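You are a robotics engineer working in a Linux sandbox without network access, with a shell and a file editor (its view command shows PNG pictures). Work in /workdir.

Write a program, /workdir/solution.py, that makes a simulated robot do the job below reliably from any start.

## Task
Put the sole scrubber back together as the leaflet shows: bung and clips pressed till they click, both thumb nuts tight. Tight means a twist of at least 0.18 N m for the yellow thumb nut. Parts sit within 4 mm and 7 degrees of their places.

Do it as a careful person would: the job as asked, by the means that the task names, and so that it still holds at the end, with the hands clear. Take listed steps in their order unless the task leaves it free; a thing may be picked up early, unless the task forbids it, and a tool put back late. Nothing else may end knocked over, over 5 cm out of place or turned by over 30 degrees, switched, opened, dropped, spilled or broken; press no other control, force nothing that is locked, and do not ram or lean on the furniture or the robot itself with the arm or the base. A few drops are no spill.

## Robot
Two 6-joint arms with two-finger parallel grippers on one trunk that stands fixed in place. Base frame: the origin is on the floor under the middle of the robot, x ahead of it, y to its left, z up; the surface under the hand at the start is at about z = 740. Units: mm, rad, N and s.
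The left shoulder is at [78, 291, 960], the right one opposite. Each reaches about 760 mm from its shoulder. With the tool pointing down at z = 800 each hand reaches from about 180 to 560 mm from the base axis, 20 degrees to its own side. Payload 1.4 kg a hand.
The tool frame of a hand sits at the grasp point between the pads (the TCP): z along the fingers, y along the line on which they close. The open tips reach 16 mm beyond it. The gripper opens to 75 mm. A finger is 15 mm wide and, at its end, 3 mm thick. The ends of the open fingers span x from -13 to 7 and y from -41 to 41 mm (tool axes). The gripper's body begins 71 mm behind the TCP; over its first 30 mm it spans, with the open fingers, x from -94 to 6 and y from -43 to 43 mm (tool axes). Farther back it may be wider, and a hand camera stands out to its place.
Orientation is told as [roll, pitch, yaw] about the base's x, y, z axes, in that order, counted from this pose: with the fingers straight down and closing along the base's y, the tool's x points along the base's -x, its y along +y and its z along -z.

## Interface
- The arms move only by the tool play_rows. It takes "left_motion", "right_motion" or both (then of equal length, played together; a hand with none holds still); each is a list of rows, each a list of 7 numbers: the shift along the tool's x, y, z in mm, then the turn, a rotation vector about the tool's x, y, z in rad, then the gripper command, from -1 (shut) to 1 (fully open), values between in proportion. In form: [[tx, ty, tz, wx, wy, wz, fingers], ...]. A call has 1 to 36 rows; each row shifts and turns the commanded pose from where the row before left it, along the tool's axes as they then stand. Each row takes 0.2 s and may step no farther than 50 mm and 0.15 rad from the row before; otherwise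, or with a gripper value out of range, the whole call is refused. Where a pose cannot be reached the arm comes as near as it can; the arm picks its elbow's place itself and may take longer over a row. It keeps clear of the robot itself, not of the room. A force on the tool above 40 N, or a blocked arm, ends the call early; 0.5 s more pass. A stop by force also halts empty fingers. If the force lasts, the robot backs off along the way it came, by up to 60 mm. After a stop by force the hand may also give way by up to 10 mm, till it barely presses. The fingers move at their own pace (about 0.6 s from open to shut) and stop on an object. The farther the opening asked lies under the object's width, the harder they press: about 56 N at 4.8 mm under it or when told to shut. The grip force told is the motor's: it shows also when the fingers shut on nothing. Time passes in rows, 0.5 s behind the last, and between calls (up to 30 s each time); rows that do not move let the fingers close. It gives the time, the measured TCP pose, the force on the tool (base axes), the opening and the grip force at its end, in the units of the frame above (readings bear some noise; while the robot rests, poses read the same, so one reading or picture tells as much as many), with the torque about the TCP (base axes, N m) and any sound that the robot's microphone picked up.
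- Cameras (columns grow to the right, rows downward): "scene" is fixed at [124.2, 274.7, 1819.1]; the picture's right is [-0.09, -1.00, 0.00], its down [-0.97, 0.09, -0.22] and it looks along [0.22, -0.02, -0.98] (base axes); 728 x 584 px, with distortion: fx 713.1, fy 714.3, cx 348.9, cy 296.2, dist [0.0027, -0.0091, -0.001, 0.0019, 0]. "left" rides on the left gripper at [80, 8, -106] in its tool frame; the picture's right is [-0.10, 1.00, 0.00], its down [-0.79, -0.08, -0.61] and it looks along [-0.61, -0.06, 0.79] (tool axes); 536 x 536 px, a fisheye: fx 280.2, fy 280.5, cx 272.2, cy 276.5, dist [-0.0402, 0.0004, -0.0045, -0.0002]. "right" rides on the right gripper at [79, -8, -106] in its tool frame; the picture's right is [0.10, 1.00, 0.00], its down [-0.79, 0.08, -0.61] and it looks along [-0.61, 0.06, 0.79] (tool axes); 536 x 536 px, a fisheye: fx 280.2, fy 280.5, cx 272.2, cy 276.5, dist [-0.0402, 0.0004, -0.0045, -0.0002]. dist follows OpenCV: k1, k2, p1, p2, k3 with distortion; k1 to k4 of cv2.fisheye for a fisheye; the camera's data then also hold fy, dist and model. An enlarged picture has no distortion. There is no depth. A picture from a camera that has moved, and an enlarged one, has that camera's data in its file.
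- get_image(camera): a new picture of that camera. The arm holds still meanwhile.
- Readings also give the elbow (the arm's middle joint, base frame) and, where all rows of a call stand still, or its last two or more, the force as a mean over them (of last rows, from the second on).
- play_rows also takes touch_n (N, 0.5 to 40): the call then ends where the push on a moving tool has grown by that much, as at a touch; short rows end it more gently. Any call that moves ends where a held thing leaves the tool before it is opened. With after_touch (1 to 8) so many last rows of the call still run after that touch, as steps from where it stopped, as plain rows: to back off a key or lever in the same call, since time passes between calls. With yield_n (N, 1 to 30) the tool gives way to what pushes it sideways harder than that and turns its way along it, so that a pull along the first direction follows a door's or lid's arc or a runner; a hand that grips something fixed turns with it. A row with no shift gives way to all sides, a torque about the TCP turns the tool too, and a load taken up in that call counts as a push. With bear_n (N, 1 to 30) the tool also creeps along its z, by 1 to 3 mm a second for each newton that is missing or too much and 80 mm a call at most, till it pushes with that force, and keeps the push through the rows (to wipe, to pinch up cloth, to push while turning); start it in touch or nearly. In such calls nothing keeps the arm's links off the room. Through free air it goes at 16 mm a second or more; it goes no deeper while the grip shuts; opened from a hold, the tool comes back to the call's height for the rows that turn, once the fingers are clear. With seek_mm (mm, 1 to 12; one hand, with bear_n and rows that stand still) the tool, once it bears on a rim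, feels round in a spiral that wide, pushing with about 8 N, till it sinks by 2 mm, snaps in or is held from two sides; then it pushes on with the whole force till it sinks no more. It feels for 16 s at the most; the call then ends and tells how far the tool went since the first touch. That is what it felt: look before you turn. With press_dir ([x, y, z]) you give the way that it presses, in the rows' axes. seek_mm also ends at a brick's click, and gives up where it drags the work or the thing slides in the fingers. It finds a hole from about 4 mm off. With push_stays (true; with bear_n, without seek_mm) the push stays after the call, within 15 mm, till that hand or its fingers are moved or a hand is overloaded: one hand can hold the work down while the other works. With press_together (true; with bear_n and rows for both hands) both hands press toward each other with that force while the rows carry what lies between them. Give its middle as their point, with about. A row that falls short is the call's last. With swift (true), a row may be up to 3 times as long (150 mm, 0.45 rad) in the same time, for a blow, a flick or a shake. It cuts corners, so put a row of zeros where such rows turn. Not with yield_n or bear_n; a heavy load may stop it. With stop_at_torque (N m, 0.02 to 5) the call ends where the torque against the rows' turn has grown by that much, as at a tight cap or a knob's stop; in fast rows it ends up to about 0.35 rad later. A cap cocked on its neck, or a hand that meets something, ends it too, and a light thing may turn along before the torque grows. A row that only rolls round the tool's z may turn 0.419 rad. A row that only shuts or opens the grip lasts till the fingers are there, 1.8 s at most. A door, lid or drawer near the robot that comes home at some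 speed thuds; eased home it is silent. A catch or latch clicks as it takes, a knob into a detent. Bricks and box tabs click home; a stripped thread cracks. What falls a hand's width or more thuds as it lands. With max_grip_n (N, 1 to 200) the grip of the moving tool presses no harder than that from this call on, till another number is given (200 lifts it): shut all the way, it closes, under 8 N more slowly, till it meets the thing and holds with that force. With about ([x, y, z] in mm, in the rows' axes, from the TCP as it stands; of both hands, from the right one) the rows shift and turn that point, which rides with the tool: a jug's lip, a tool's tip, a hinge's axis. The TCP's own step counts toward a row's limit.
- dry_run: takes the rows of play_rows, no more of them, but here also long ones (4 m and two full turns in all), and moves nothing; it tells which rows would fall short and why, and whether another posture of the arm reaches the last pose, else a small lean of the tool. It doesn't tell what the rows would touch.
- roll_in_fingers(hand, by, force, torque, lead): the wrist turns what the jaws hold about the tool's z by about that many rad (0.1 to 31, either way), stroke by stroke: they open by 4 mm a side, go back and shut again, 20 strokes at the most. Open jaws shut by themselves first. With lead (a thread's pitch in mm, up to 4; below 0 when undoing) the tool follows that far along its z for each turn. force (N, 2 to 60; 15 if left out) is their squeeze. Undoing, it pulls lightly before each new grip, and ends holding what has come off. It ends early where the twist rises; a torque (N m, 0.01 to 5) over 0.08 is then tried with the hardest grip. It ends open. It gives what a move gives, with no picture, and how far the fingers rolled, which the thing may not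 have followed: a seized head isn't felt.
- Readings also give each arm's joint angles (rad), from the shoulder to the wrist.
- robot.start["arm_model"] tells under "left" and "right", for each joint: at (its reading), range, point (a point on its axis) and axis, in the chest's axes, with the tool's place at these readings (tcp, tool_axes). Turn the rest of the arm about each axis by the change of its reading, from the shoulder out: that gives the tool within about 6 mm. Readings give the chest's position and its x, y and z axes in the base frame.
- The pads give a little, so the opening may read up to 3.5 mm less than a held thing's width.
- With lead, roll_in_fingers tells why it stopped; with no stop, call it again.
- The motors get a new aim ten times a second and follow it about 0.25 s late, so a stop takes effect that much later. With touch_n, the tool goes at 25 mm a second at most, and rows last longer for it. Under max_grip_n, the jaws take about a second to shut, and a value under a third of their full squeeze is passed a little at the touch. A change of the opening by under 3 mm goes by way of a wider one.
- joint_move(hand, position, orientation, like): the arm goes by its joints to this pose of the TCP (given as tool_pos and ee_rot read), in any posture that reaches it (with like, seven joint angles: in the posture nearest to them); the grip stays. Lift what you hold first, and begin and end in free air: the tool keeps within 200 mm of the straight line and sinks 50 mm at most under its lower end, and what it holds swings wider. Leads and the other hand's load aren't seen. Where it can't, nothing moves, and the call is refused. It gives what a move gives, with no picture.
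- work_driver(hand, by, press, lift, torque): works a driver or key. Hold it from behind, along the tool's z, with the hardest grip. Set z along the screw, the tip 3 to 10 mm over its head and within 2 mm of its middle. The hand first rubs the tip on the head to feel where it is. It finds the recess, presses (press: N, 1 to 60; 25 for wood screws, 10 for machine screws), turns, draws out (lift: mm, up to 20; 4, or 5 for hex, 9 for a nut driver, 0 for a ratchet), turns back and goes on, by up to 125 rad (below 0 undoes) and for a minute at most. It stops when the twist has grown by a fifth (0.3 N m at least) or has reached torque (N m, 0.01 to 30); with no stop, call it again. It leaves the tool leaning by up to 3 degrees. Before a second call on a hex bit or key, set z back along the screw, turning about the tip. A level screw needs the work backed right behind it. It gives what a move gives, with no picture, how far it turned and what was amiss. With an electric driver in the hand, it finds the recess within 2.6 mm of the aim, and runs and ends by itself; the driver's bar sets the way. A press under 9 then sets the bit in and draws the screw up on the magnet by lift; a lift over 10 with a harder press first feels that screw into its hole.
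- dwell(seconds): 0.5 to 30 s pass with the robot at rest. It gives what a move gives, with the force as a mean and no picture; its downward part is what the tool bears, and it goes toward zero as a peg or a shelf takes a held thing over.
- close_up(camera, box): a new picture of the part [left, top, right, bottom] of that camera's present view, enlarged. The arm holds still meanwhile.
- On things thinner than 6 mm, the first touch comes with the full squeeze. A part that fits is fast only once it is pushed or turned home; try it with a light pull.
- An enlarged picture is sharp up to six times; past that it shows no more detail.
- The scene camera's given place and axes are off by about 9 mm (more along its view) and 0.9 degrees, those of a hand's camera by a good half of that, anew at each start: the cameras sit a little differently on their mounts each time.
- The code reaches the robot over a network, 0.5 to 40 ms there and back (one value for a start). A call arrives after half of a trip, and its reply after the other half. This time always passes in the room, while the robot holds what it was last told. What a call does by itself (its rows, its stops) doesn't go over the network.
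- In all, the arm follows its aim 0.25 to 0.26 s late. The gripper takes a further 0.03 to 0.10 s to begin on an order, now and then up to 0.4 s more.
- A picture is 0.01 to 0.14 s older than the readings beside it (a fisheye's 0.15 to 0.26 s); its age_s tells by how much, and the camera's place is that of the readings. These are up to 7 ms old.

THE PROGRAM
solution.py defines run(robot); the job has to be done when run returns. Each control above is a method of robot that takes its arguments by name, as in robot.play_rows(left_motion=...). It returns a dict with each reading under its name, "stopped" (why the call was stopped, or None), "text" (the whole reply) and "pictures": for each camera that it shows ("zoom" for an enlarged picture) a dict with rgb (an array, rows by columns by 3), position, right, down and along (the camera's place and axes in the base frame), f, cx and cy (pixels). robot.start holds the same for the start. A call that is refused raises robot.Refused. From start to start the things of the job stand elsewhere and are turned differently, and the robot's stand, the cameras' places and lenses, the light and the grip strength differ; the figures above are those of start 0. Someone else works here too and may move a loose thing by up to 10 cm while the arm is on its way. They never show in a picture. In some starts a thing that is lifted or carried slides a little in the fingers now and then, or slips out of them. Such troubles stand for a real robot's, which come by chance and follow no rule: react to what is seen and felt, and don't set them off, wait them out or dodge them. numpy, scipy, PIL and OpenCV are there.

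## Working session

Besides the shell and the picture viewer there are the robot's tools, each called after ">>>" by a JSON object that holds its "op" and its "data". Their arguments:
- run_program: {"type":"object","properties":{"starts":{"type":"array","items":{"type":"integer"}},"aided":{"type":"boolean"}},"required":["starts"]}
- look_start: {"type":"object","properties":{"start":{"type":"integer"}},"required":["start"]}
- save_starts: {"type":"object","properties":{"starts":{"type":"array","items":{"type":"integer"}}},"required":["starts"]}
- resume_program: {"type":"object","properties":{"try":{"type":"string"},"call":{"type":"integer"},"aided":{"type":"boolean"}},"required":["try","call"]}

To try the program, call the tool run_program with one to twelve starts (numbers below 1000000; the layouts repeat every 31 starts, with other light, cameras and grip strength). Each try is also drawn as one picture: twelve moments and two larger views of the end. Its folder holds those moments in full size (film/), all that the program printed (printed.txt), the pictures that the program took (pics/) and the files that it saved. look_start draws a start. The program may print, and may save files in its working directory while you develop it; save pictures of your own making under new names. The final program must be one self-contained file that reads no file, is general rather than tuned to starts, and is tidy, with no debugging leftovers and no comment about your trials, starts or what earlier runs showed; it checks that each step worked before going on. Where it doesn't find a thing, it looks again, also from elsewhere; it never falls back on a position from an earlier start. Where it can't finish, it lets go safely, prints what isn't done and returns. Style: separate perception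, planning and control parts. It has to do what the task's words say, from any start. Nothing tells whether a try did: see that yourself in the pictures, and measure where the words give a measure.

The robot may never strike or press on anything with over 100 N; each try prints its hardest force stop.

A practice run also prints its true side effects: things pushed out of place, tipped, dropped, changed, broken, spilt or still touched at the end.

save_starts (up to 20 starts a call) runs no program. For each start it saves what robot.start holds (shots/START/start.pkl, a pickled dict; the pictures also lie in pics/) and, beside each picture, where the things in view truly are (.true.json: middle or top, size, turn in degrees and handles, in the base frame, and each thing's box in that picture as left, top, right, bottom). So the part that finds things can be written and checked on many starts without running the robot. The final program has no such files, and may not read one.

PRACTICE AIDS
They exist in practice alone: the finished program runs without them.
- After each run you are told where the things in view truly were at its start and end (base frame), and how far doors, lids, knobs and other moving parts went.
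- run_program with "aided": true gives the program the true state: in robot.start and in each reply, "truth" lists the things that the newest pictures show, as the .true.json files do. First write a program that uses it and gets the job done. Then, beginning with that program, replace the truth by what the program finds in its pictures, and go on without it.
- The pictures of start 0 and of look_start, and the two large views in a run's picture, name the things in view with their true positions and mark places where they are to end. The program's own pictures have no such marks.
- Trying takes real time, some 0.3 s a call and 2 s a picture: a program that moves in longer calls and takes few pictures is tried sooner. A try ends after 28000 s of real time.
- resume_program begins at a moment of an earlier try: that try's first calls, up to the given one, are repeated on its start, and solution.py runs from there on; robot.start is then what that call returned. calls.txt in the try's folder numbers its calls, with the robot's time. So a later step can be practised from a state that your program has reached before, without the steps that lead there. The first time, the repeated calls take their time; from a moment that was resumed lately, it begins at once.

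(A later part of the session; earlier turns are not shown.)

```bash
cd /workdir && cat src/r_control.py src/s_survey.py
```

```text
# =============================================================================
# Control: arms and cameras
# =============================================================================

STIFFNESS = vec(80, 80, 80, 11, 11, 11)
FRICTION = np.radians([0.45, 0.85, 0.6, 0.5, 0.52, 0.45])
BACKLASH = np.radians([0.14, 0.04, 0, 0, 0.07, 0.05])
STICKING = np.radians([0.06, 0.15, 0.15, 0.05, 0.05, 0.1])
ROWS_PER_CALL = 36
NO_LOAD = np.zeros(6)


class Stopped(Exception):
    """The robot ended an arm's move early."""

    def __init__(self, arm, why):
        super().__init__(why)
        self.arm = arm


class Arm:
    """One soft arm. Its commands lead the joints by what friction and any wanted push take."""

    def __init__(self, robot, hand, calibration):
        self.robot, self.hand, self.calibration = robot, hand, calibration
        self.kinematics = calibration.arms[hand]
        self.command = read_pose(robot.start, hand)
        self.joints = self.kinematics.joints_of(self.command)
        self.aim, self.sense, self.bend = self.joints.copy(), np.zeros(6), np.zeros(6)
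        self.leads = np.stack([-FRICTION, FRICTION])
        self.opening = self.asked = robot.start[hand + "_opening"]
        self.sounds = []

    @property
    def tool(self):
        return self.calibration.tool(self.hand, self.joints)

    def joints_for(self, tools):
        return self.calibration.solve(self.hand, tools)[0]

    def slopes(self, joints, point):
        """How a point of the tool (mm) and the tool's turn (rad) change with each joint."""
        tool = self.calibration.tool(self.hand, joints)
        others = [self.calibration.tool(self.hand, joints + step) for step in np.eye(6) * 1e-4]
        return np.array([[*(other(point) - tool(point)), *rotvec_of(other.R @ tool.R.T)] for other in others]).T / 1e-4

    def bend_for(self, point, force, torque=(0, 0, 0)):
        """How far the command must lead the joints for a point of the tool to exert a force and a torque."""
        return self.slopes(self.joints, point).T @ np.concatenate([np.divide(force, 1000), torque]) / STIFFNESS

    def lead(self):
        return self.leads.mean(axis=0) + self.sense * (self.leads[1] - self.leads[0]) / 2

    def row_to(self, joints):
        """The rows that bring the command to some joint angles."""
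        start, goal = self.command, self.kinematics.tool_at(np.clip(joints, *(self.kinematics.limits + (0.004, -0.004)).T))
        distance, angle = start.gap(goal)
        count = max(math.ceil(distance / 49), math.ceil(angle / 0.147), 1)
        rows = []
        for share in np.arange(1, count + 1) / count:
            pose = start.toward(goal, share)
            step, self.command = self.command.inv() @ pose, pose
            rows.append([*map(float, step.p), *map(float, rotvec_of(step.R)), self.fingers()])
        return rows

    def fingers(self):
        return float(np.clip(2 * self.asked / WIDE_OPEN - 1, -1, 1))

    def still(self, count):
        return [[0.0] * 6 + [self.fingers()]] * count

    def rows_along(self, path, bend=NO_LOAD):
        """The rows that take the joints through a path, while the bend changes evenly to a new one."""
        rows = []
        for joints, share in zip(path, np.arange(1, len(path) + 1) / len(path)):
            self.sense = np.clip(self.sense + (joints - self.aim) / 0.0004, -1, 1)
            self.aim = joints
            rows += self.row_to(joints + self.lead() + self.bend + share * (bend - self.bend))
        self.bend = bend
        return rows

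    def play(self, rows, **options):
        for first in range(0, len(rows), ROWS_PER_CALL):
            reply = self.robot.play_rows(**{self.hand + "_motion": rows[first:first + ROWS_PER_CALL]}, **options)
            self.take_in(reply)
            if reply["stopped"]:
                self.command, self.aim = read_pose(reply, self.hand), self.joints
                self.sense, self.bend = np.zeros(6), NO_LOAD
                raise Stopped(self, reply["stopped"])

    def take_in(self, reply):
        read = self.kinematics.joints_of(read_pose(reply, self.hand))
        before, self.joints = self.joints, np.clip(self.joints, read - BACKLASH, read + BACKLASH)
        self.calibration.moved(self.hand, np.abs(self.joints - before))
        self.opening = reply[self.hand + "_opening"]
        self.sounds += re.findall(r"[a-z]+", str(reply.get("heard") or ""))
        self.reply = reply  #DEV

    def latched(self):
        """Whether a catch was heard to take, and not to let go since."""
        return [sound for sound in self.sounds if sound in ("snap", "pop")][-1:] == ["snap"]

    def swing(self, way, pace=40.0):
        """Goes through free air by way of some joint angles, at up to `pace` mm a row."""
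        way = np.array([self.aim, *way])
        marks = np.cumsum([0, *map(joint_gap, way, way[1:])])
        ramp = np.arange(1, 200)
        count = next(n for n in ramp if np.minimum(np.minimum(ramp[:n], ramp[:n][::-1]) / 3, 1).sum() * pace >= marks[-1])
        steps = np.minimum(np.minimum(ramp[:count], ramp[:count][::-1]) / 3, 1)
        along = np.cumsum(steps) / steps.sum() * marks[-1]
        self.go_freely(np.stack([np.interp(along, marks, column) for column in way.T], 1))

    def glide(self, tools, pace=10.0):
        """Goes through free air along straight lines between tool poses."""
        self.go_freely(self.line(tools, pace))

    def line(self, tools, pace):
        """Joint angles along straight lines from the present aim through some tool poses."""
        poses = [self.calibration.tool(self.hand, self.aim)]
        for tool in tools:
            start = poses[-1]
            distance, angle = start.gap(tool)
            count = max(math.ceil((distance + 150 * angle) / pace), 1)
            poses += [start.toward(tool, share) for share in np.arange(1, count + 1) / count]
        return self.joints_for(poses[1:])

    def go_freely(self, path):
        """Follows a path without touching anything, and learns how far the command had to lead."""
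        driven = np.abs(path[-1] - self.aim) > 1e-4
        self.play(self.rows_along(path) + self.still(1))
        short = np.clip(self.aim - self.joints, -0.03, 0.03) * driven
        self.leads += 0.6 * short * np.stack([self.sense < -0.5, self.sense > 0.5])
        self.leads += 0.15 * short * np.stack([self.sense > 0.5, self.sense < -0.5])

    def settle(self, tool, point, within, tries=5, radius=50):
        """Brings a point of the tool, with all in a radius, to a pose; leaves sticky joints alone where it can."""
        weights = vec(1, 1, 0.4, 50, 50, radius)
        for _ in range(tries):
            now = self.tool
            miss = np.concatenate([tool(point) - now(point), rotvec_of(tool.R @ now.R.T)]) * weights
            if np.linalg.norm(miss) < within:
                return
            slopes = self.slopes(self.joints, point) * weights[:, None]
            free = np.abs(np.linalg.lstsq(slopes, miss, rcond=1e-3)[0]) > STICKING
            free[3:5] = True
            step = np.zeros(6)
            step[free] = np.linalg.lstsq(slopes[:, free], miss, rcond=1e-3)[0]
            self.aim = self.joints
            self.sense[~free] = 0
            self.go_freely([self.joints + step])

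    def feel_along(self, tools, pace):
        """Aims along straight lines between tool poses, and gives way to whatever it meets."""
        self.play(self.rows_along(self.line(tools, pace)) + self.still(1))

    def push(self, tool, point, force):
        """Aims for a tool pose while building up a force at a point of the tool."""
        path = self.line([tool], 5)
        bend = self.bend_for(point, force)
        count = math.ceil(joint_gap(bend, self.bend) / 12)
        path = np.vstack([path, np.repeat(path[-1:], max(count - len(path), 0), axis=0)])
        self.play(self.rows_along(path, bend) + self.still(1))

    def relax(self):
        """Takes all strain out of the arm where it stands."""
        strain = self.aim + self.bend - self.joints
        self.aim, self.sense, self.bend = self.joints, np.zeros(6), strain
        self.play(self.rows_along([self.joints] * math.ceil(joint_gap(strain, 0) / 15 + 0.01)) + self.still(1))

    def grip(self, opening, force=200):
        self.asked = opening
        self.play(self.still(2), max_grip_n=force)


class Eyes:
    """Takes the cameras' pictures."""

    def __init__(self, robot, calibration):
        self.robot, self.calibration = robot, calibration

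    def capture(self, arm, picture=None):
        picture = picture or self.robot.get_image(camera=arm.hand)["pictures"][arm.hand]
        return Capture(arm.hand, arm.joints, arm.opening, picture, white_of(picture["rgb"]))

    def close_up(self, capture, points, margin):
        """An enlarged part of a capture that shows some points."""
        view = self.calibration.shot(capture).view
        pixels = view.project(points)
        half = np.clip(np.ptp(pixels, axis=0).max() / 2 + margin, view.size[0] / 12, view.size[0] / 2)
        middle = np.clip((pixels.min(axis=0) + pixels.max(axis=0)) / 2, half, np.subtract(view.size, half))
        box = [float(value) for value in (*(middle - half), *(middle + half))]
        picture = self.robot.close_up(camera=capture.hand, box=box)["pictures"]["zoom"]
        zoom = View(picture)
        probes = grid(*(np.arange(8, size - 8, 8) for size in zoom.size))
        wide = view.pixels_of(zoom.rays_of(probes))
        ratio = [sample(zoom.rgb[..., k], probes).mean() / sample(view.rgb[..., k], wide).mean() for k in range(3)]
        return Capture(capture.hand, capture.joints, capture.opening, picture, capture.white * np.float32(ratio))

    def overview(self, picture=None):
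        picture = picture or self.robot.get_image(camera="scene")["pictures"]["scene"]
        view = View(picture)
        view.pose = self.calibration.stand() @ view.pose
        return Shot(view, white_of(view.rgb), [(TRUNK, self.calibration.stand())])


# =============================================================================
# Control: moving about and looking round
# =============================================================================

SIGHTS = ((0, 0, -20), (-270, -40, TABLE), (270, -30, TABLE), (110, 150, TABLE), (0, -160, TABLE))


class Unfinished(Exception):
    """The job can't be carried on."""


class Station:
    """The robot at its table: its arms and eyes, and what it has learnt through them."""

    def __init__(self, robot):
        self.robot = robot
        self.calibration = Calibration(robot.start)
        self.world = World()
        self.eyes = Eyes(robot, self.calibration)
        self.arms = {hand: Arm(robot, hand, self.calibration) for hand in HANDS}
        self.parked = set()
        self.busy = self.held = self.goal = self.last_seen = None

    def planner(self, without=None):
        return Planner(self.calibration, self.world, without)

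    def travel(self, arm, tool, load=None):
        """Takes a hand to a pose by a clear way, once the other one is out of it."""
        for other in self.arms.values():
            if other is not arm:
                self.park(other)
        self.parked.discard(arm.hand)
        self.busy = arm
        self.swing_to(arm, tool, load)

    def swing_to(self, arm, tool, load=None):
        way, room = self.planner().route(arm.hand, arm.aim, arm.joints_for([tool])[0], arm.asked, load)
        note("route", arm.hand, len(way), round(room, 2))  #DEV
        arm.swing(way[1:])

    def park(self, arm):
        if arm.hand not in self.parked:
            self.swing_to(arm, self.planner().parking(arm.hand))
            self.parked.add(arm.hand)

    def look(self, arm, screens=()):
        """A new capture, after the calibration has learnt from it."""
        capture = self.eyes.capture(arm)
        self.sight_scrubber(capture, screens)
        return capture

    def zoom(self, capture, points):
        return self.calibration.shot(self.eyes.close_up(capture, points, 20))

    def sight_scrubber(self, capture, screens=()):
        shot = self.calibration.shot(capture).behind([*self.world.assembled(), *screens])
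        fit = fit_scrubber(shot, self.calibration.doubt(capture))
        used = fit.share > 0.6 and fit.amount > (15 if fit.share > 0.8 else 40) and self.calibration.observe(capture, fit)
        show_scrubber(self, capture, shot, fit, used)  #DEV
        return used

    def overview(self):
        """The scene camera's shot, set right by the scrubber where it shows that."""
        shot = self.eyes.overview()
        fit = fit_scrubber(shot.behind(self.world.assembled()), 0.025, 0.01)
        note("overview", round(fit.share, 2), round(fit.amount), fit.pose.twist)  #DEV
        if fit.share > 0.5:
            shot.view.pose = fit.pose.inv() @ shot.view.pose
        return shot

    def locate_scrubber(self):
        """Finds the scrubber roughly, turning the arms aside for another look if need be. Gives the hands' captures."""
        captures = [self.eyes.capture(arm, self.robot.start["pictures"][hand]) for hand, arm in self.arms.items()]
        shots = [self.eyes.overview(self.robot.start["pictures"]["scene"]), *map(self.calibration.shot, captures)]
        for bearing in (0.3, -0.3, 0.8, None):
            pose, score = max(map(find_scrubber, shots), key=lambda found: found[1])
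            note("scrubber", pose.p, round(math.degrees(pose.yaw)), round(score, 2))  #DEV
            if score > 0.68:
                self.calibration.set_scrubber(pose)
                return captures
            if bearing is None:
                raise Unfinished("the scrubber was not found")
            for arm in self.arms.values():
                foot, yaw = arm.kinematics.foot, bearing * np.sign(arm.kinematics.foot[1])
                tool = tool_pose((*(foot + turn_z(yaw)[:, 0] * 290)[:2], 1050), yaw, 0.3)
                arm.swing([arm.kinematics.joints_of(tool)])
                captures.append(self.eyes.capture(arm))
            shots = [self.eyes.overview(), *map(self.calibration.shot, captures[-2:])]

    def survey(self):
        """Looks over the table with both hands, sets the calibration right and notes all things."""
        captures = self.locate_scrubber()
        planner = self.planner()
        for hand, arm in self.arms.items():
            for tool in filter(None, (planner.lookout(hand, vec(*sight)) for sight in SIGHTS)):
                self.travel(arm, tool)
                captures.append(self.eyes.capture(arm))
            self.park(arm)
            captures.append(self.eyes.capture(arm))
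            fingers = fit_fingers(self.calibration, [capture for capture in captures if capture.hand == hand])
            note("fingers", hand, round(fingers.share, 2), fingers.pose.twist)  #DEV
            if fingers.share > 0.6:
                self.calibration.set_camera(hand, fingers)
        unused = [capture for capture in sorted(captures, key=self.off_centre) if not self.sight_scrubber(capture)]
        if len(unused) == len(captures):
            raise Unfinished("the scrubber was not seen clearly")
        shots = [self.overview(), *map(self.calibration.shot, captures)]
        leaflet, score = find_leaflet([shot.behind([(SCRUBBER_BODY, Pose())]) for shot in shots])
        note("leaflet", leaflet.p, round(math.degrees(leaflet.yaw)), round(score, 2))  #DEV
        if score > 0.45:
            self.world.set_leaflet(leaflet)
        shots = [shot.behind(self.world.screens()) for shot in shots]
        self.world.board = find_board(self.world.plan(shots, BOARD_TOP - TABLE))
        for kind in STEPS:
            self.world.take_in(shots, kind)
        self.world.mark_ground()
        show_world(self, shots)  #DEV

    def look_from_above(self, place, earlier=()):
        """Takes a hand to where its camera looks down on a place, the busy one if it can; gives the tool's pose or None."""
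        planner = self.planner()
        for arm in sorted(self.arms.values(), key=lambda arm: arm is not self.busy):
            tool = planner.lookout(arm.hand, place, earlier)
            if tool:
                arm.asked = WIDE_OPEN
                self.travel(arm, tool)
                return tool
        return None

    def search_for(self, kind, thorough):
        """Looks for things of a kind, first round where one was last seen, until none is lacking or else everywhere."""
        world, places, earlier = self.world, [vec(*sight) for sight in SIGHTS], []
        if self.last_seen is not None:
            places = [self.last_seen + step for step in vec((0, 0, 0), (0, 0, 0), (90, 0, 0), (-90, 0, 0))] + places
        for count, place in enumerate(places):
            if count == 2:
                for arm in self.arms.values():
                    self.park(arm)
                world.take_in([self.overview().behind(world.screens())], kind)
            if not thorough and not world.lacks(kind):
                return
            tool = self.look_from_above(vec(*place[:2], world.level_at(place)), earlier)
            if tool:
                earlier.append(tool)
                capture = self.look(self.busy)
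                world.take_in([self.calibration.shot(capture).behind(world.screens())], kind)
                show_world(self, [self.calibration.shot(capture)], [kind])  #DEV

    def off_centre(self, capture):
        """The angle between the scrubber and the clearest part of a capture's view."""
        camera, tool = (get(capture.hand, capture.joints) for get in (self.calibration.camera, self.calibration.tool))
        return math.acos(-unit(camera.p) @ tool.R @ CLEAR_SIGHT)
```

```bash
cd /workdir && cat src/t_handle.py src/z_main.py exp/harness.py exp/m6.py dev.py t18.py
```

```text
# =============================================================================
# Control: taking and setting parts
# =============================================================================

TAPS_PER_LOOK = 4
CLICK_FORCES = (26, 32)
CLIP_INSET = 1.0


class Handler(Station):
    """Takes parts from the table and sets them into their seats."""

    def study(self, arm, thing):
        """Looks closely at a loose thing; gives it as it lies now, or None if it is gone."""
        world, kind = self.world, thing.kind
        screens = world.screens() + world.bodies(thing)
        capture = self.look(arm)
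        level = max(world.level_at(thing.middle), thing.pose(kind.corners)[:, 2].min() - 4)
        seen = identify([self.calibration.shot(capture).behind(screens)], kind, thing.middle, level, 14)
        note("study", kind.name, round(seen.score, 2), seen.middle - thing.middle)  #DEV
        world.loose.remove(thing)
        if seen.score > 0.6:
            zoom = self.zoom(capture, seen.pose(kind.corners)).behind(screens)
            fit = fit_any_rest(zoom, kind, [seen.pose, thing.pose], level)
            show_part("rest", zoom, kind, fit, seen.pose)  #DEV
            if fit.share > 0.27:
                world.loose.append(Thing(kind, fit.pose, max(seen.score, 0.9)))
                return world.loose[-1]
        world.doubted.append(thing)
        self.last_seen = thing.middle
        world.take_in([self.calibration.shot(capture).behind(world.screens())], kind)
        return None

    def take(self, thing, pick):
        """Picks a thing up; gives it as Held, or None if it wasn't where it was expected or wasn't caught."""
        arm = self.arms[pick.grasp.hand]
        arm.asked = pick.opening
        self.travel(arm, pick.path()[-1])
        seen = self.study(arm, thing)
        if seen is None or np.linalg.norm(seen.middle - thing.middle) > 20:
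            return None
        planned, pick = pick, self.planner(seen).best_pick(seen, pick.grasp, pick.tool)
        if pick is None or pick.tool.gap(planned.tool)[1] > 0.5:
            return None
        on, above, top = pick.path()
        arm.asked = pick.opening
        arm.glide([top, above])
        arm.settle(above, PAD, 1.2, tries=2)
        arm.glide([on], 5)
        arm.settle(on, PAD, 1.2, tries=2)
        note("at part", on.inv()(arm.tool.p), np.degrees(on.gap(arm.tool)[1]).round(2))  #DEV
        grip = arm.tool.inv() @ on @ pick.held.grip
        if on.gap(arm.tool)[0] < 4:
            arm.grip(0)
            note("gripped", arm.opening, "of", pick.held.width, on.inv()(arm.tool.p), arm.reply[arm.hand + "_grasp_force"])  #DEV
        if not -5 < arm.opening - pick.held.width < 2:
            arm.grip(pick.opening)
            arm.relax()
            arm.glide([above, top])
            return None
        self.world.loose.remove(seen)
        self.held = dataclasses.replace(pick.held, grip=grip.shifted((0, -grip(seen.kind.middle)[1], 0)))
        arm.relax()
        arm.glide([above, top])
        return self.held

    def inspect(self, held):
        """Looks at the scrubber and at the held part, and tells how far that part lay from where it was thought to."""
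        arm, kind = self.arms[held.hand], held.kind
        capture = self.look(arm, [(kind.body, arm.tool @ held.grip)])
        expected = arm.tool @ held.grip
        zoom = self.zoom(capture, expected(kind.corners)).behind(self.world.screens())
        fit = fit_held(zoom, kind, arm.tool, held.grip)
        show_part("held", zoom, kind, fit, expected, [(SCRUBBER_BODY + [drum(7.4, (-53, -52), centre=(0, WELL_Y))], Pose())])  #DEV
        if fit.share < 0.2:
            return 0.0
        held.grip = arm.tool.inv() @ fit.pose
        distance, angle = kind.gap(expected, fit.pose)
        return distance + 100 * angle

    def bring(self, held, seat):
        """Carries a part over a seat and sees how it lies; gives the seat as it is best turned for that, or None."""
        arm, kind, hover = self.arms[held.hand], held.kind, None
        for _ in range(3):
            turned, cost = self.planner().best_place(held, seat, hover)
            if cost == np.inf:
                return None
            hover = held.tool_for(turned, hover_height(kind, seat))
            self.travel(arm, hover, held.grip(kind.skin))
            if self.inspect(held) < 12:
                return turned
        return None

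    def offset(self, held, seat):
        return self.arms[held.hand].tool(held.grip.p) - seat.p

    def enter_upright(self, held, aim):
        """Lines a held part up just over its opening and lets it a little way in."""
        arm, kind = self.arms[held.hand], held.kind
        if kind is CLIP:
            aim = aim.shifted((-CLIP_INSET * np.sign(aim.p[0]), 0, 0))
        arm.glide([held.tool_for(aim, kind.entry + 7)], 8)
        arm.settle(held.tool_for(aim, kind.entry + 3.5), held.grip.p, 0.6, 3, max(kind.shape.size / 2, 50))
        state(self, arm, held, aim, "settled")  #DEV
        arm.feel_along([held.tool_for(aim, min(kind.entry - 8, kind.inside - 4))], 2.5)

    def enter_by_corner(self, held, aim):
        """Dips a corner of a close-fitting plate into its opening, slides it against both walls and levels it there."""
        arm, mouth, half = self.arms[held.hand], aim.shifted(UP * held.kind.entry), held.kind.corners.max(axis=0) * (1, 1, 0)
        ways = []
        for side in grid((-1, 1), (-1, 1), [0]):
            leaning = mouth.turned(np.cross(UP, side * 4 / (half + UP)), mouth.p + side * half)
            poses = [leaning.shifted(side * along + UP * z) for along, z in ((-2.5, 9), (-2.5, 4), (-2.5, -4), (6, -4))]
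            ways.append([held.tool_for(pose) for pose in (*poses, mouth.shifted(side * 6 - UP * 12))])
        over, near, *inward = ways[self.planner().costs(arm.hand, ways, held.width).argmin()]
        arm.glide([over], 8)
        arm.settle(near, held.grip.p, 0.7, 3, 100)
        state(self, arm, held, aim, "settled")  #DEV
        arm.feel_along(inward, 3)

    def press_home(self, held, seat):
        """Presses a part that is in its opening down, and tells whether it went home."""
        arm, kind = self.arms[held.hand], held.kind
        arm.sounds.clear()
        arm.push(held.tool_for(seat), held.grip.p, -3 * UP)
        state(self, arm, held, seat, "lowered")  #DEV
        for force in CLICK_FORCES if kind.clicks else (10,):
            if arm.latched() if kind.clicks else self.offset(held, seat)[2] < 3:
                break
            arm.push(held.tool_for(seat), held.grip.p, -force * UP)
            state(self, arm, held, seat, f"pressed {force}")  #DEV
            if self.offset(held, seat)[2] > 3.5:
                break
        arm.relax()
        state(self, arm, held, seat, "relaxed")  #DEV
        return arm.latched() if kind.clicks else self.offset(held, seat)[2] < 5

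    def set_in(self, held, seat, landings):
        """Feels for a seat's opening and takes a part home; notes where it landed in vain, and tells whether it is home."""
        arm, kind = self.arms[held.hand], held.kind
        for _ in range(TAPS_PER_LOOK):
            aim = seat.shifted(next_tap(kind, landings))
            (self.enter_by_corner if kind is SIEVE else self.enter_upright)(held, aim)
            state(self, arm, held, seat, "entered")  #DEV
            landing = self.offset(held, seat)
            if landing[2] < kind.inside and self.press_home(held, seat):
                return True
            landings.append(aim.p - seat.p if kind in (SIEVE, CLIP) else landing)
            arm.relax()
            arm.feel_along([arm.tool.shifted(UP * (kind.entry + 8 - self.offset(held, seat)[2]))], 6)
            if landing[2] < kind.inside < kind.entry:
                break
        arm.glide([held.tool_for(seat, hover_height(kind, seat))])
        return False

    def let_go(self, held, rise):
        arm = self.arms[held.hand]
        arm.relax()
        arm.grip(min(held.width + 2 * RELEASE_GAP, WIDE_OPEN))
        self.held = None
        arm.glide([arm.tool.shifted(UP * rise)])

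    def set_down(self, held, pose):
        """Sets a held part down on the table."""
        arm, kind = self.arms[held.hand], held.kind
        self.travel(arm, held.tool_for(pose, STOPOVER_HEIGHT), held.grip(kind.skin))
        self.inspect(held)
        arm.glide([held.tool_for(pose, 10)])
        arm.settle(held.tool_for(pose, 6), held.grip.p, 1.5, tries=2)
        arm.feel_along([held.tool_for(pose, -5)], 2.5)
        state(self, arm, held, pose, "set down")  #DEV
        self.world.loose.append(Thing(kind, pose, 1.0))
        self.let_go(held, STOPOVER_HEIGHT + 10)

    def view_seated(self, arm, kind, seat):
        """A fit of a part that should sit in a seat, from where the hand stands."""
        capture = self.look(arm, [(kind.body, seat)])
        others = [(solids, pose) for solids, pose in self.world.screens() if solids is not kind.body]
        zoom = self.zoom(capture, seat(kind.corners)).behind(others)
        fit = fit_seated(zoom, kind, seat)
        show_part("done", zoom, kind, fit, seat)  #DEV
        tell_truth(self, kind)  #DEV
        return fit


# =============================================================================
# The job
# =============================================================================

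ATTEMPTS = 16
LOOKS_PER_GRIP = 3


class Job(Handler):
    """Puts the parts in, one after the other, and copes with what goes wrong."""

    def mount(self, kind):
        """Gets one more part of a kind into a seat, and gives that seat."""
        done, stalled = len(self.world.seated), None
        for _ in range(ATTEMPTS):
            try:
                if stalled:
                    self.recover(stalled)
                stalled = None
                if len(self.world.seated) == done:
                    self.advance(kind)
                if len(self.world.seated) > done:
                    return self.world.seated[-1][1]
            except Stopped as stop:
                stalled = stop.arm
        raise Unfinished(f"the {kind.name} would not go into its place")

    def advance(self, kind):
        """Takes a part, unless one is held, and brings it to its seat or to a stopover."""
        if not self.held:
            thing, pick, self.goal = self.choose(kind)
            if not self.take(thing, pick):
                return
        if self.goal in kind.seats:
            self.fit_in(self.held, self.goal)
        else:
            self.set_down(self.held, self.goal)

    def choose(self, kind):
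        """The thing to take next, how to take it and where to; what lies on the scrubber comes first."""
        world, seats = self.world, self.world.free_seats(kind)
        for thorough in (False, True):
            if thorough or world.lacks(kind):
                self.search_for(kind, thorough)
            options = []
            for thing in world.candidates(kind)[:len(seats)]:
                cost, pick, goal = self.planner(thing).choose(thing, seats)
                note("PLAN", kind.name, thing.middle, "cost %.1f" % cost, pick and (pick.grasp.hand, round(math.degrees(pick.grasp.tilt)), pick.opening, pick.grasp.hold.tips), goal and goal.p)  #DEV
                cost += 20 * (world.level_at(thing.middle) <= BOARD_TOP) + 40 * (world.credit(thing) < 0.7)
                options += [(cost, thing, pick, goal)] if pick else []
            if options:
                return min(options, key=cost_of)[1:]
        raise Unfinished(f"no {kind.name} was found where a hand can take it")

    def fit_in(self, held, seat):
        """Sets a held part into a seat and lets it go; failing that, makes a place on the table its goal."""
        landings = []
        for _ in range(LOOKS_PER_GRIP):
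            grip, turned = held.grip, self.bring(held, seat)
            checkpoint("hover", self)  #DEV
            if turned is None:
                break
            if grip.gap(held.grip)[0] > 1.5:
                landings.clear()
            if self.set_in(held, turned, landings):
                self.world.seated.append((held.kind, seat))
                self.let_go(held, hover_height(held.kind, seat))
                self.confirm(self.arms[held.hand], held.kind, turned)
                return
        self.goal = self.planner().best_stopover([(0.0, held)], self.world.free_seats(held.kind))[2] or seat

    def confirm(self, arm, kind, seat):
        """Looks whether the part that was set in last sits right, and counts it as loose again if it doesn't."""
        fit = self.view_seated(arm, kind, seat)
        if fit.share < 0.25 and self.look_from_above(seat(kind.middle)):
            fit = self.view_seated(self.busy, kind, seat)
        distance, angle = kind.gap(seat, fit.pose)
        if fit.share > 0.45 and (distance > 4 or angle > math.radians(7)):
            self.world.seated.pop()
            self.world.loose.append(Thing(kind, fit.pose, 1.0))
        elif fit.share < 0.2 and not kind.clicks:
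            self.world.seated.pop()
            self.last_seen = seat.p

    def recover(self, arm):
        """Gets a hand clear after a stop, and notes it if its part has slipped out."""
        note("RECOVER", arm.hand, arm.opening, arm.tool.p)  #DEV
        if self.held:
            arm.grip(0)
        if self.held and arm.opening < 0.5 * self.held.width:
            self.last_seen, self.held = arm.tool(self.held.grip.p), None
        if not self.held:
            arm.grip(min(arm.opening + 2 * RELEASE_GAP, WIDE_OPEN))
        arm.glide([arm.tool.shifted(UP * np.clip(STUD_TOP + 30 - arm.tool.p[2], 0, 40))])

    def finish(self):
        """Sets down whatever is still held, and takes the hands clear."""
        for _ in range(3):
            try:
                if self.held:
                    pose = self.planner().best_stopover([(0.0, self.held)], self.held.kind.seats)[2]
                    self.set_down(self.held, pose) if pose else self.let_go(self.held, 0)
                for arm in self.arms.values():
                    self.park(arm)
                return
            except Stopped as stop:
                with contextlib.suppress(Stopped):
                    self.recover(stop.arm)


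def run(robot):
    job, remaining = Job(robot), [kind for kind in STEPS for _ in kind.seats]
    try:
        job.survey()
        while remaining:
            checkpoint("step", job, remaining)  #DEV
            seat = job.mount(remaining[0])
            if remaining[0] is NUT:
                job.tighten(seat)
            remaining.pop(0)
    except (Unfinished, Stopped, robot.Refused) as trouble:
        print(f"Stopped early: {trouble}. Not done: {', '.join(kind.name for kind in remaining)}.")
    job.finish()


# ---- development harness ----
import pickle, time, traceback, os, copy
np.set_printoptions(precision=2, suppress=True, linewidth=200)
T0 = time.time()
DEV = dict(robot=None, n=0, images=True)


def note(*a):
    r = DEV["robot"]
    with open("notes.txt", "a") as f:
        print(f"[{r.calls if r else 0:3d} {time.time() - T0:4.0f}s]", *a, file=f)


def _dot(im, p, col, r=14):
    if np.abs(p).max() < 5000:
        cv2.circle(im, tuple(map(int, np.round(p * 16))), r, col, -1, cv2.LINE_AA, 4)


def save_overlay(name, shot, edges=(), wires=()):
    if not DEV["images"]:
        return
    im = shot.view.rgb.copy()
    for solids, pose in wires:
        eye = pose.inv()(shot.eye)
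        P = np.vstack([s.outline(eye, 3 / shot.scale(pose(solids[0].middle)))[0] for s in solids])
        ok = cast(solids, eye, unit(P - eye))[0] > np.linalg.norm(P - eye, axis=1) - 1.0
        for p in shot.view.project(pose(P[ok])):
            _dot(im, p, (255, 0, 255), 8)
    for shape, pose in edges:
        e = shape.match(shot, pose, 3.5)
        for p, w, x, rr in zip(shot.view.project(pose(e.points)), e.weights, e.expected, e.misfit(pose)):
            _dot(im, p, (0, 255, 0) if w > .3 * x and abs(rr) < 1.4 else (255, 0, 0))
    os.makedirs("dbg", exist_ok=True)
    DEV["n"] += 1
    cv2.imwrite(f"dbg/{DEV['robot'].calls:03d}_{DEV['n']:03d}_{name}.jpg", im[:, :, ::-1])


def show_scrubber(station, capture, shot, fit, used):
    note("  base", capture.hand, "share %.2f amount %d" % (fit.share, fit.amount), used, np.degrees(fit.pose.twist[:3]), fit.pose.p,
         "chi %.1f" % station.calibration.last[1] if used else "")
    save_overlay("base", shot, [(SCRUBBER, fit.pose)])


def show_part(name, shot, kind, fit, guess, wires=()):
    d = (guess.inv() @ fit.pose).twist
    note("  " + name, kind.name, "share %.2f amount %d" % (fit.share, fit.amount), np.degrees(guess.R @ d[:3]), guess.R @ d[3:])
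    save_overlay(name, shot, [(kind.shape, fit.pose)], wires)
    keep_shot(name, shot, kind=kind, fit=fit.pose, guess=guess, tool=shot.screens[0][1])


def state(st, arm, held, turned, tag):
    part = arm.tool @ held.grip
    note("   ", tag, "off", part.p - turned.p, "rot", np.degrees(rotvec_of(part.R @ turned.R.T)), "F", arm.reply[arm.hand + "_force"], "M", arm.reply[arm.hand + "_moment"], "open", arm.opening, "short", np.degrees(arm.aim - arm.joints), arm.sounds)


def true_of(word):
    return [{k: t[k] for k in t if k in ("centre", "yaw", "tilt", "foot_top_z", "size")} for t in DEV.get("truth", []) if word in t["name"]]


def show_world(st, shots, kinds=STEPS):
    for k in kinds:
        note(k.name, *[f"{t.middle[:2].round()} yaw {math.degrees(t.pose.yaw):.0f} lean {math.degrees(t.pose.lean):.0f} s {t.score:.2f};" for t in st.world.candidates(k)])
    save_overlay("world", shots[0], wires=st.world.bodies() + ([(st.world.board, Pose())] if st.world.board else []) + st.world.backdrop[:1])


class Recorder:
    """Counts calls and keeps the replies without their pixels."""

    def __init__(self, robot, calls=0):
        self.robot, self.calls, self.log = robot, calls, []
        self.start, self.Refused = robot.start, robot.Refused

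    def __getattr__(self, name):
        def call(**kw):
            self.calls += 1
            try:
                began = time.time()
                reply = getattr(self.robot, name)(**kw)
                reply["real_s"] = time.time() - began
            except self.Refused as e:
                note("REFUSED", name, e)
                raise
            light = {k: v for k, v in reply.items() if k != "pictures"}
            light["pictures"] = {c: {**p, "rgb": cv2.imencode(".png", p["rgb"], [cv2.IMWRITE_PNG_COMPRESSION, 1])[1]} for c, p in reply.get("pictures", {}).items()}
            self.log.append((self.calls, name, kw, light))
            if reply.get("stopped"):
                note("STOPPED", reply["stopped"])
            if reply.get("truth"):
                DEV["truth"] = reply["truth"]
            extra = [l for l in reply["text"].split("\n") if not l.startswith(("left", "right", "time_s", "chest", "stops so", "truth"))]
            if extra and name not in ("get_image", "close_up"):
                note("TEXT", extra, {k: v for k, v in reply.items() if not k.startswith(("left", "right", "time_s", "chest", "text", "pictures", "stopped", "truth", "real_s"))})
            return reply
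        return call

    def save(self):
        pickle.dump(dict(start=self.start, log=self.log), open("log.pkl", "wb"))


def _shared():
    names = {"robot": DEV["robot"]}
    for i, k in enumerate(STEPS):
        names[f"kind{i}"] = k
        names.update({f"seat{i}_{j}": s for j, s in enumerate(k.seats)})
        names.update({f"hold{i}_{j}": s for j, s in enumerate(k.holds)})
    names.update({n: v for n, v in globals().items() if isinstance(v, (type, Solid))})
    return names


def checkpoint(name, *state, quiet=False):
    ids = {id(v): n for n, v in _shared().items()}

    class P(pickle.Pickler):
        def persistent_id(self, obj):
            return ids.get(id(obj))

        def reducer_override(self, obj):
            if id(type(obj)) in ids and not isinstance(obj, type) and type(obj).__module__ == Pose.__module__:
                return object.__new__, (type(obj),), obj.__dict__
            return NotImplemented
    os.makedirs("ck", exist_ok=True)
    P(open(f"ck/{DEV['robot'].calls:03d}_{name}.pkl", "wb")).dump(state)
    quiet or note("CHECKPOINT", name)


def restore(path):
    names = _shared()

    class U(pickle.Unpickler):
        def persistent_load(self, n):
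            return names[n]
    return U(open(path, "rb")).load()


def harnessed(body, calls=0):
    def run(robot):
        DEV["robot"] = robot = Recorder(robot, calls)
        try:
            body(robot)
        except Exception:
            note(traceback.format_exc())
            print(traceback.format_exc()[-600:])
        finally:
            robot.save()
            note("end")
    return run


def keep_shot(name, shot, **more):
    """Saves a placed shot for offline work."""
    view = copy.copy(shot.view)
    view.rgb = cv2.imencode(".png", view.rgb, [cv2.IMWRITE_PNG_COMPRESSION, 1])[1]
    checkpoint("shot_" + name, Shot(view, shot.white, shot.screens), more, quiet=True)


BASES = [(452, 192), (376, 47), (358, 447), (484, 36), (396, 56), (472, 200), (480, 316), (505, 177), (468, -20), (412, 64), (524, 84), (476, 4), (404, 192), (456, 312), (520, 44), (448, -308), (400, 324), (532, -92), (532, 28), (472, -112), (376, 156), (408, 140), (468, -108), (477, -36), (460, 96), (504, 60), (464, -336), (444, 216), (524, 152), (432, 108), (416, -48)]


def layout_of(st):
    return int(np.argmin(np.linalg.norm(np.array(BASES) - st.calibration.state[:2], axis=1)))


def tell_truth(st, kind):
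    S = st.calibration.stand()
    for t in DEV.get("truth", []):
        if t["name"].split()[-2:] == kind.name.split()[-2:] or kind is SIEVE and "sieve" in t["name"]:
            note("    TRUE", S(vec(*t["centre"])), "yaw %.0f" % (t["yaw"] + math.degrees(S.yaw)), "tilt", t["tilt"], t["foot_top_z"], {k: v for k, v in t.items() if k not in ("name", "centre", "yaw", "tilt", "foot_top_z", "size", "box", "boxes")})


def body(robot):
    st = Job(robot)
    st.survey()
    checkpoint("survey", st)
    checkpoint("truth", DEV.get("truth"))


run = harnessed(body)
import sys,json,glob,pickle,os
sys.path.insert(0,'/workdir/src')
for f in sorted(glob.glob('/workdir/src/[a-x]_*.py')): exec(compile(open(f).read(),f,'exec'))
np.set_printoptions(precision=2,suppress=True,linewidth=170)
def loadpic(f):
    d=json.load(open(f[:-4]+'.json')); d['rgb']=cv2.imread(f)[:,:,::-1]; return d
def loadview(f): return View(loadpic(f))
def loadstart(s): return pickle.load(open(f'/workdir/shots/{s}/start.pkl','rb'))
def truth(s):
    seen={}
    for f in glob.glob(f'/workdir/shots/{s%31}/pics/*.true.json'):
        for t in json.load(open(f))['things']: seen[(t['name'],tuple(t['centre']))]=t
    return list(seen.values())
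def montage(ims,cols,out,size=None):
    if size: ims=[cv2.resize(i,None,fx=size/max(i.shape[:2]),fy=size/max(i.shape[:2]),interpolation=cv2.INTER_AREA) for i in ims]
    H=max(i.shape[0] for i in ims);W=max(i.shape[1] for i in ims)
    rows=(len(ims)+cols-1)//cols
    M=np.zeros((rows*H,cols*W,3),np.uint8)
    for k,im in enumerate(ims): M[k//cols*H:k//cols*H+im.shape[0],k%cols*W:k%cols*W+im.shape[1]]=im
    cv2.imwrite(out,M[:,:,::-1])
exec(compile(open('/workdir/exp/harness.py').read(),'/workdir/exp/harness.py','exec'))
class Replay:
    """Serves a try's recorded replies in order."""
    class Refused(Exception): pass
    def __init__(s,run,calls=0):
        D=pickle.load(open(f'/workdir/runs/{run}/log.pkl','rb')); s.start=D['start']; s.log={c:(n,kw,r) for c,n,kw,r in D['log']}; s.calls=calls; DEV['robot']=s
    def reply(s,c):
        r=s.log[c][2]; return {**r,'pictures':{k:{**p,'rgb':cv2.imdecode(p['rgb'],1)} for k,p in r['pictures'].items()}}
    def __getattr__(s,name):
        def call(**kw):
            s.calls+=1; assert s.log[s.calls][0]==name,(s.calls,name,s.log[s.calls][0]); return s.reply(s.calls)
        return call
from viz import *
import time
B=pickle.load(open('/workdir/tmp/bases.pkl','rb'))
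NAMES={'red drain bung':BUNG,'steel sieve':SIEVE,'blue roller brush':ROLLER,'orange axle clip':CLIP,'black side brush':BRUSH,'yellow thumb nut':NUT,'green soap bottle':BOTTLE}
def setup(s):
    d=loadstart(s); cal=Calibration(d); x,y,yaw=B[s]; cal.state[[0,1,3]]=x,y,yaw; S=cal.stand(); w=World(); w.set_leaflet(upright(-240,114,TABLE))
    for t in truth(s):
        P=S@upright(*t['centre'][:2],740,math.radians(t['yaw']))
        if t['name']=='leaflet' and abs(P.p[0])<500: w.set_leaflet(P@upright(0,-72,0))
        if 'draining' in t['name']: w.board=[block((-t['size'][0]/2,t['size'][0]/2),(-t['size'][1]/2,t['size'][1]/2),(0,7)).placed(P)]
        if t['name'] in NAMES:
            k=NAMES[t['name']]; R=turn_z(math.radians(t['yaw']))
            if k is CLIP and t['tilt']>60: R=R@ON_SIDE
            w.loose.append(Thing(k,S@k.resting(R,*t['centre'][:2],t['foot_top_z'][0] if k is not ROLLER else t['centre'][2]-23),1))
    w.mark_ground()
    return cal,w
def plan_one(cal,w,k,thing):
    line=''
    for hop in range(4):
        cost,pick,goal=Planner(cal,w,thing).choose(thing,w.free_seats(k)); w.loose.remove(thing)
        if not pick: return line+f'NONE{thing.pose.p[:2].round()}',None
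        line+=f'{pick.grasp.hand[0]}{math.degrees(pick.grasp.tilt):.0f}'+('' if pick.grasp.hold is k.holds[0] else '*')+f' {cost:.1f}'
        if goal in k.seats: return line,goal
        line+='>'; thing=Thing(k,goal,1); w.loose.append(thing)
    w.loose.remove(thing)
    return line+'LOOP',None
if __name__=='__main__':
  for s in map(int,sys.argv[1:]) if len(sys.argv)>1 else range(31):
    cal,w=setup(s); line=f'{s:2d} '; t0=time.time()
    for k in STEPS:
        for n in range(len(k.seats)):
            c=w.candidates(k)
            text,seat=plan_one(cal,w,k,c[0]) if c else ('--',None)
            seat=seat or w.free_seats(k)[0]; w.seated.append((k,seat))
            if k is NUT:
                cost,hand,tools=Planner(cal,w).best_stroke(seat.shifted(-UP*7))
                text+=f' S{hand[0]}{len(tools)} {cost-2.5:.1f}' if hand else ' NOSTROKE'
            line+=f'{k.name.split()[-1][:2]} {text}|'
    print(line,round(time.time()-t0),flush=True)
```

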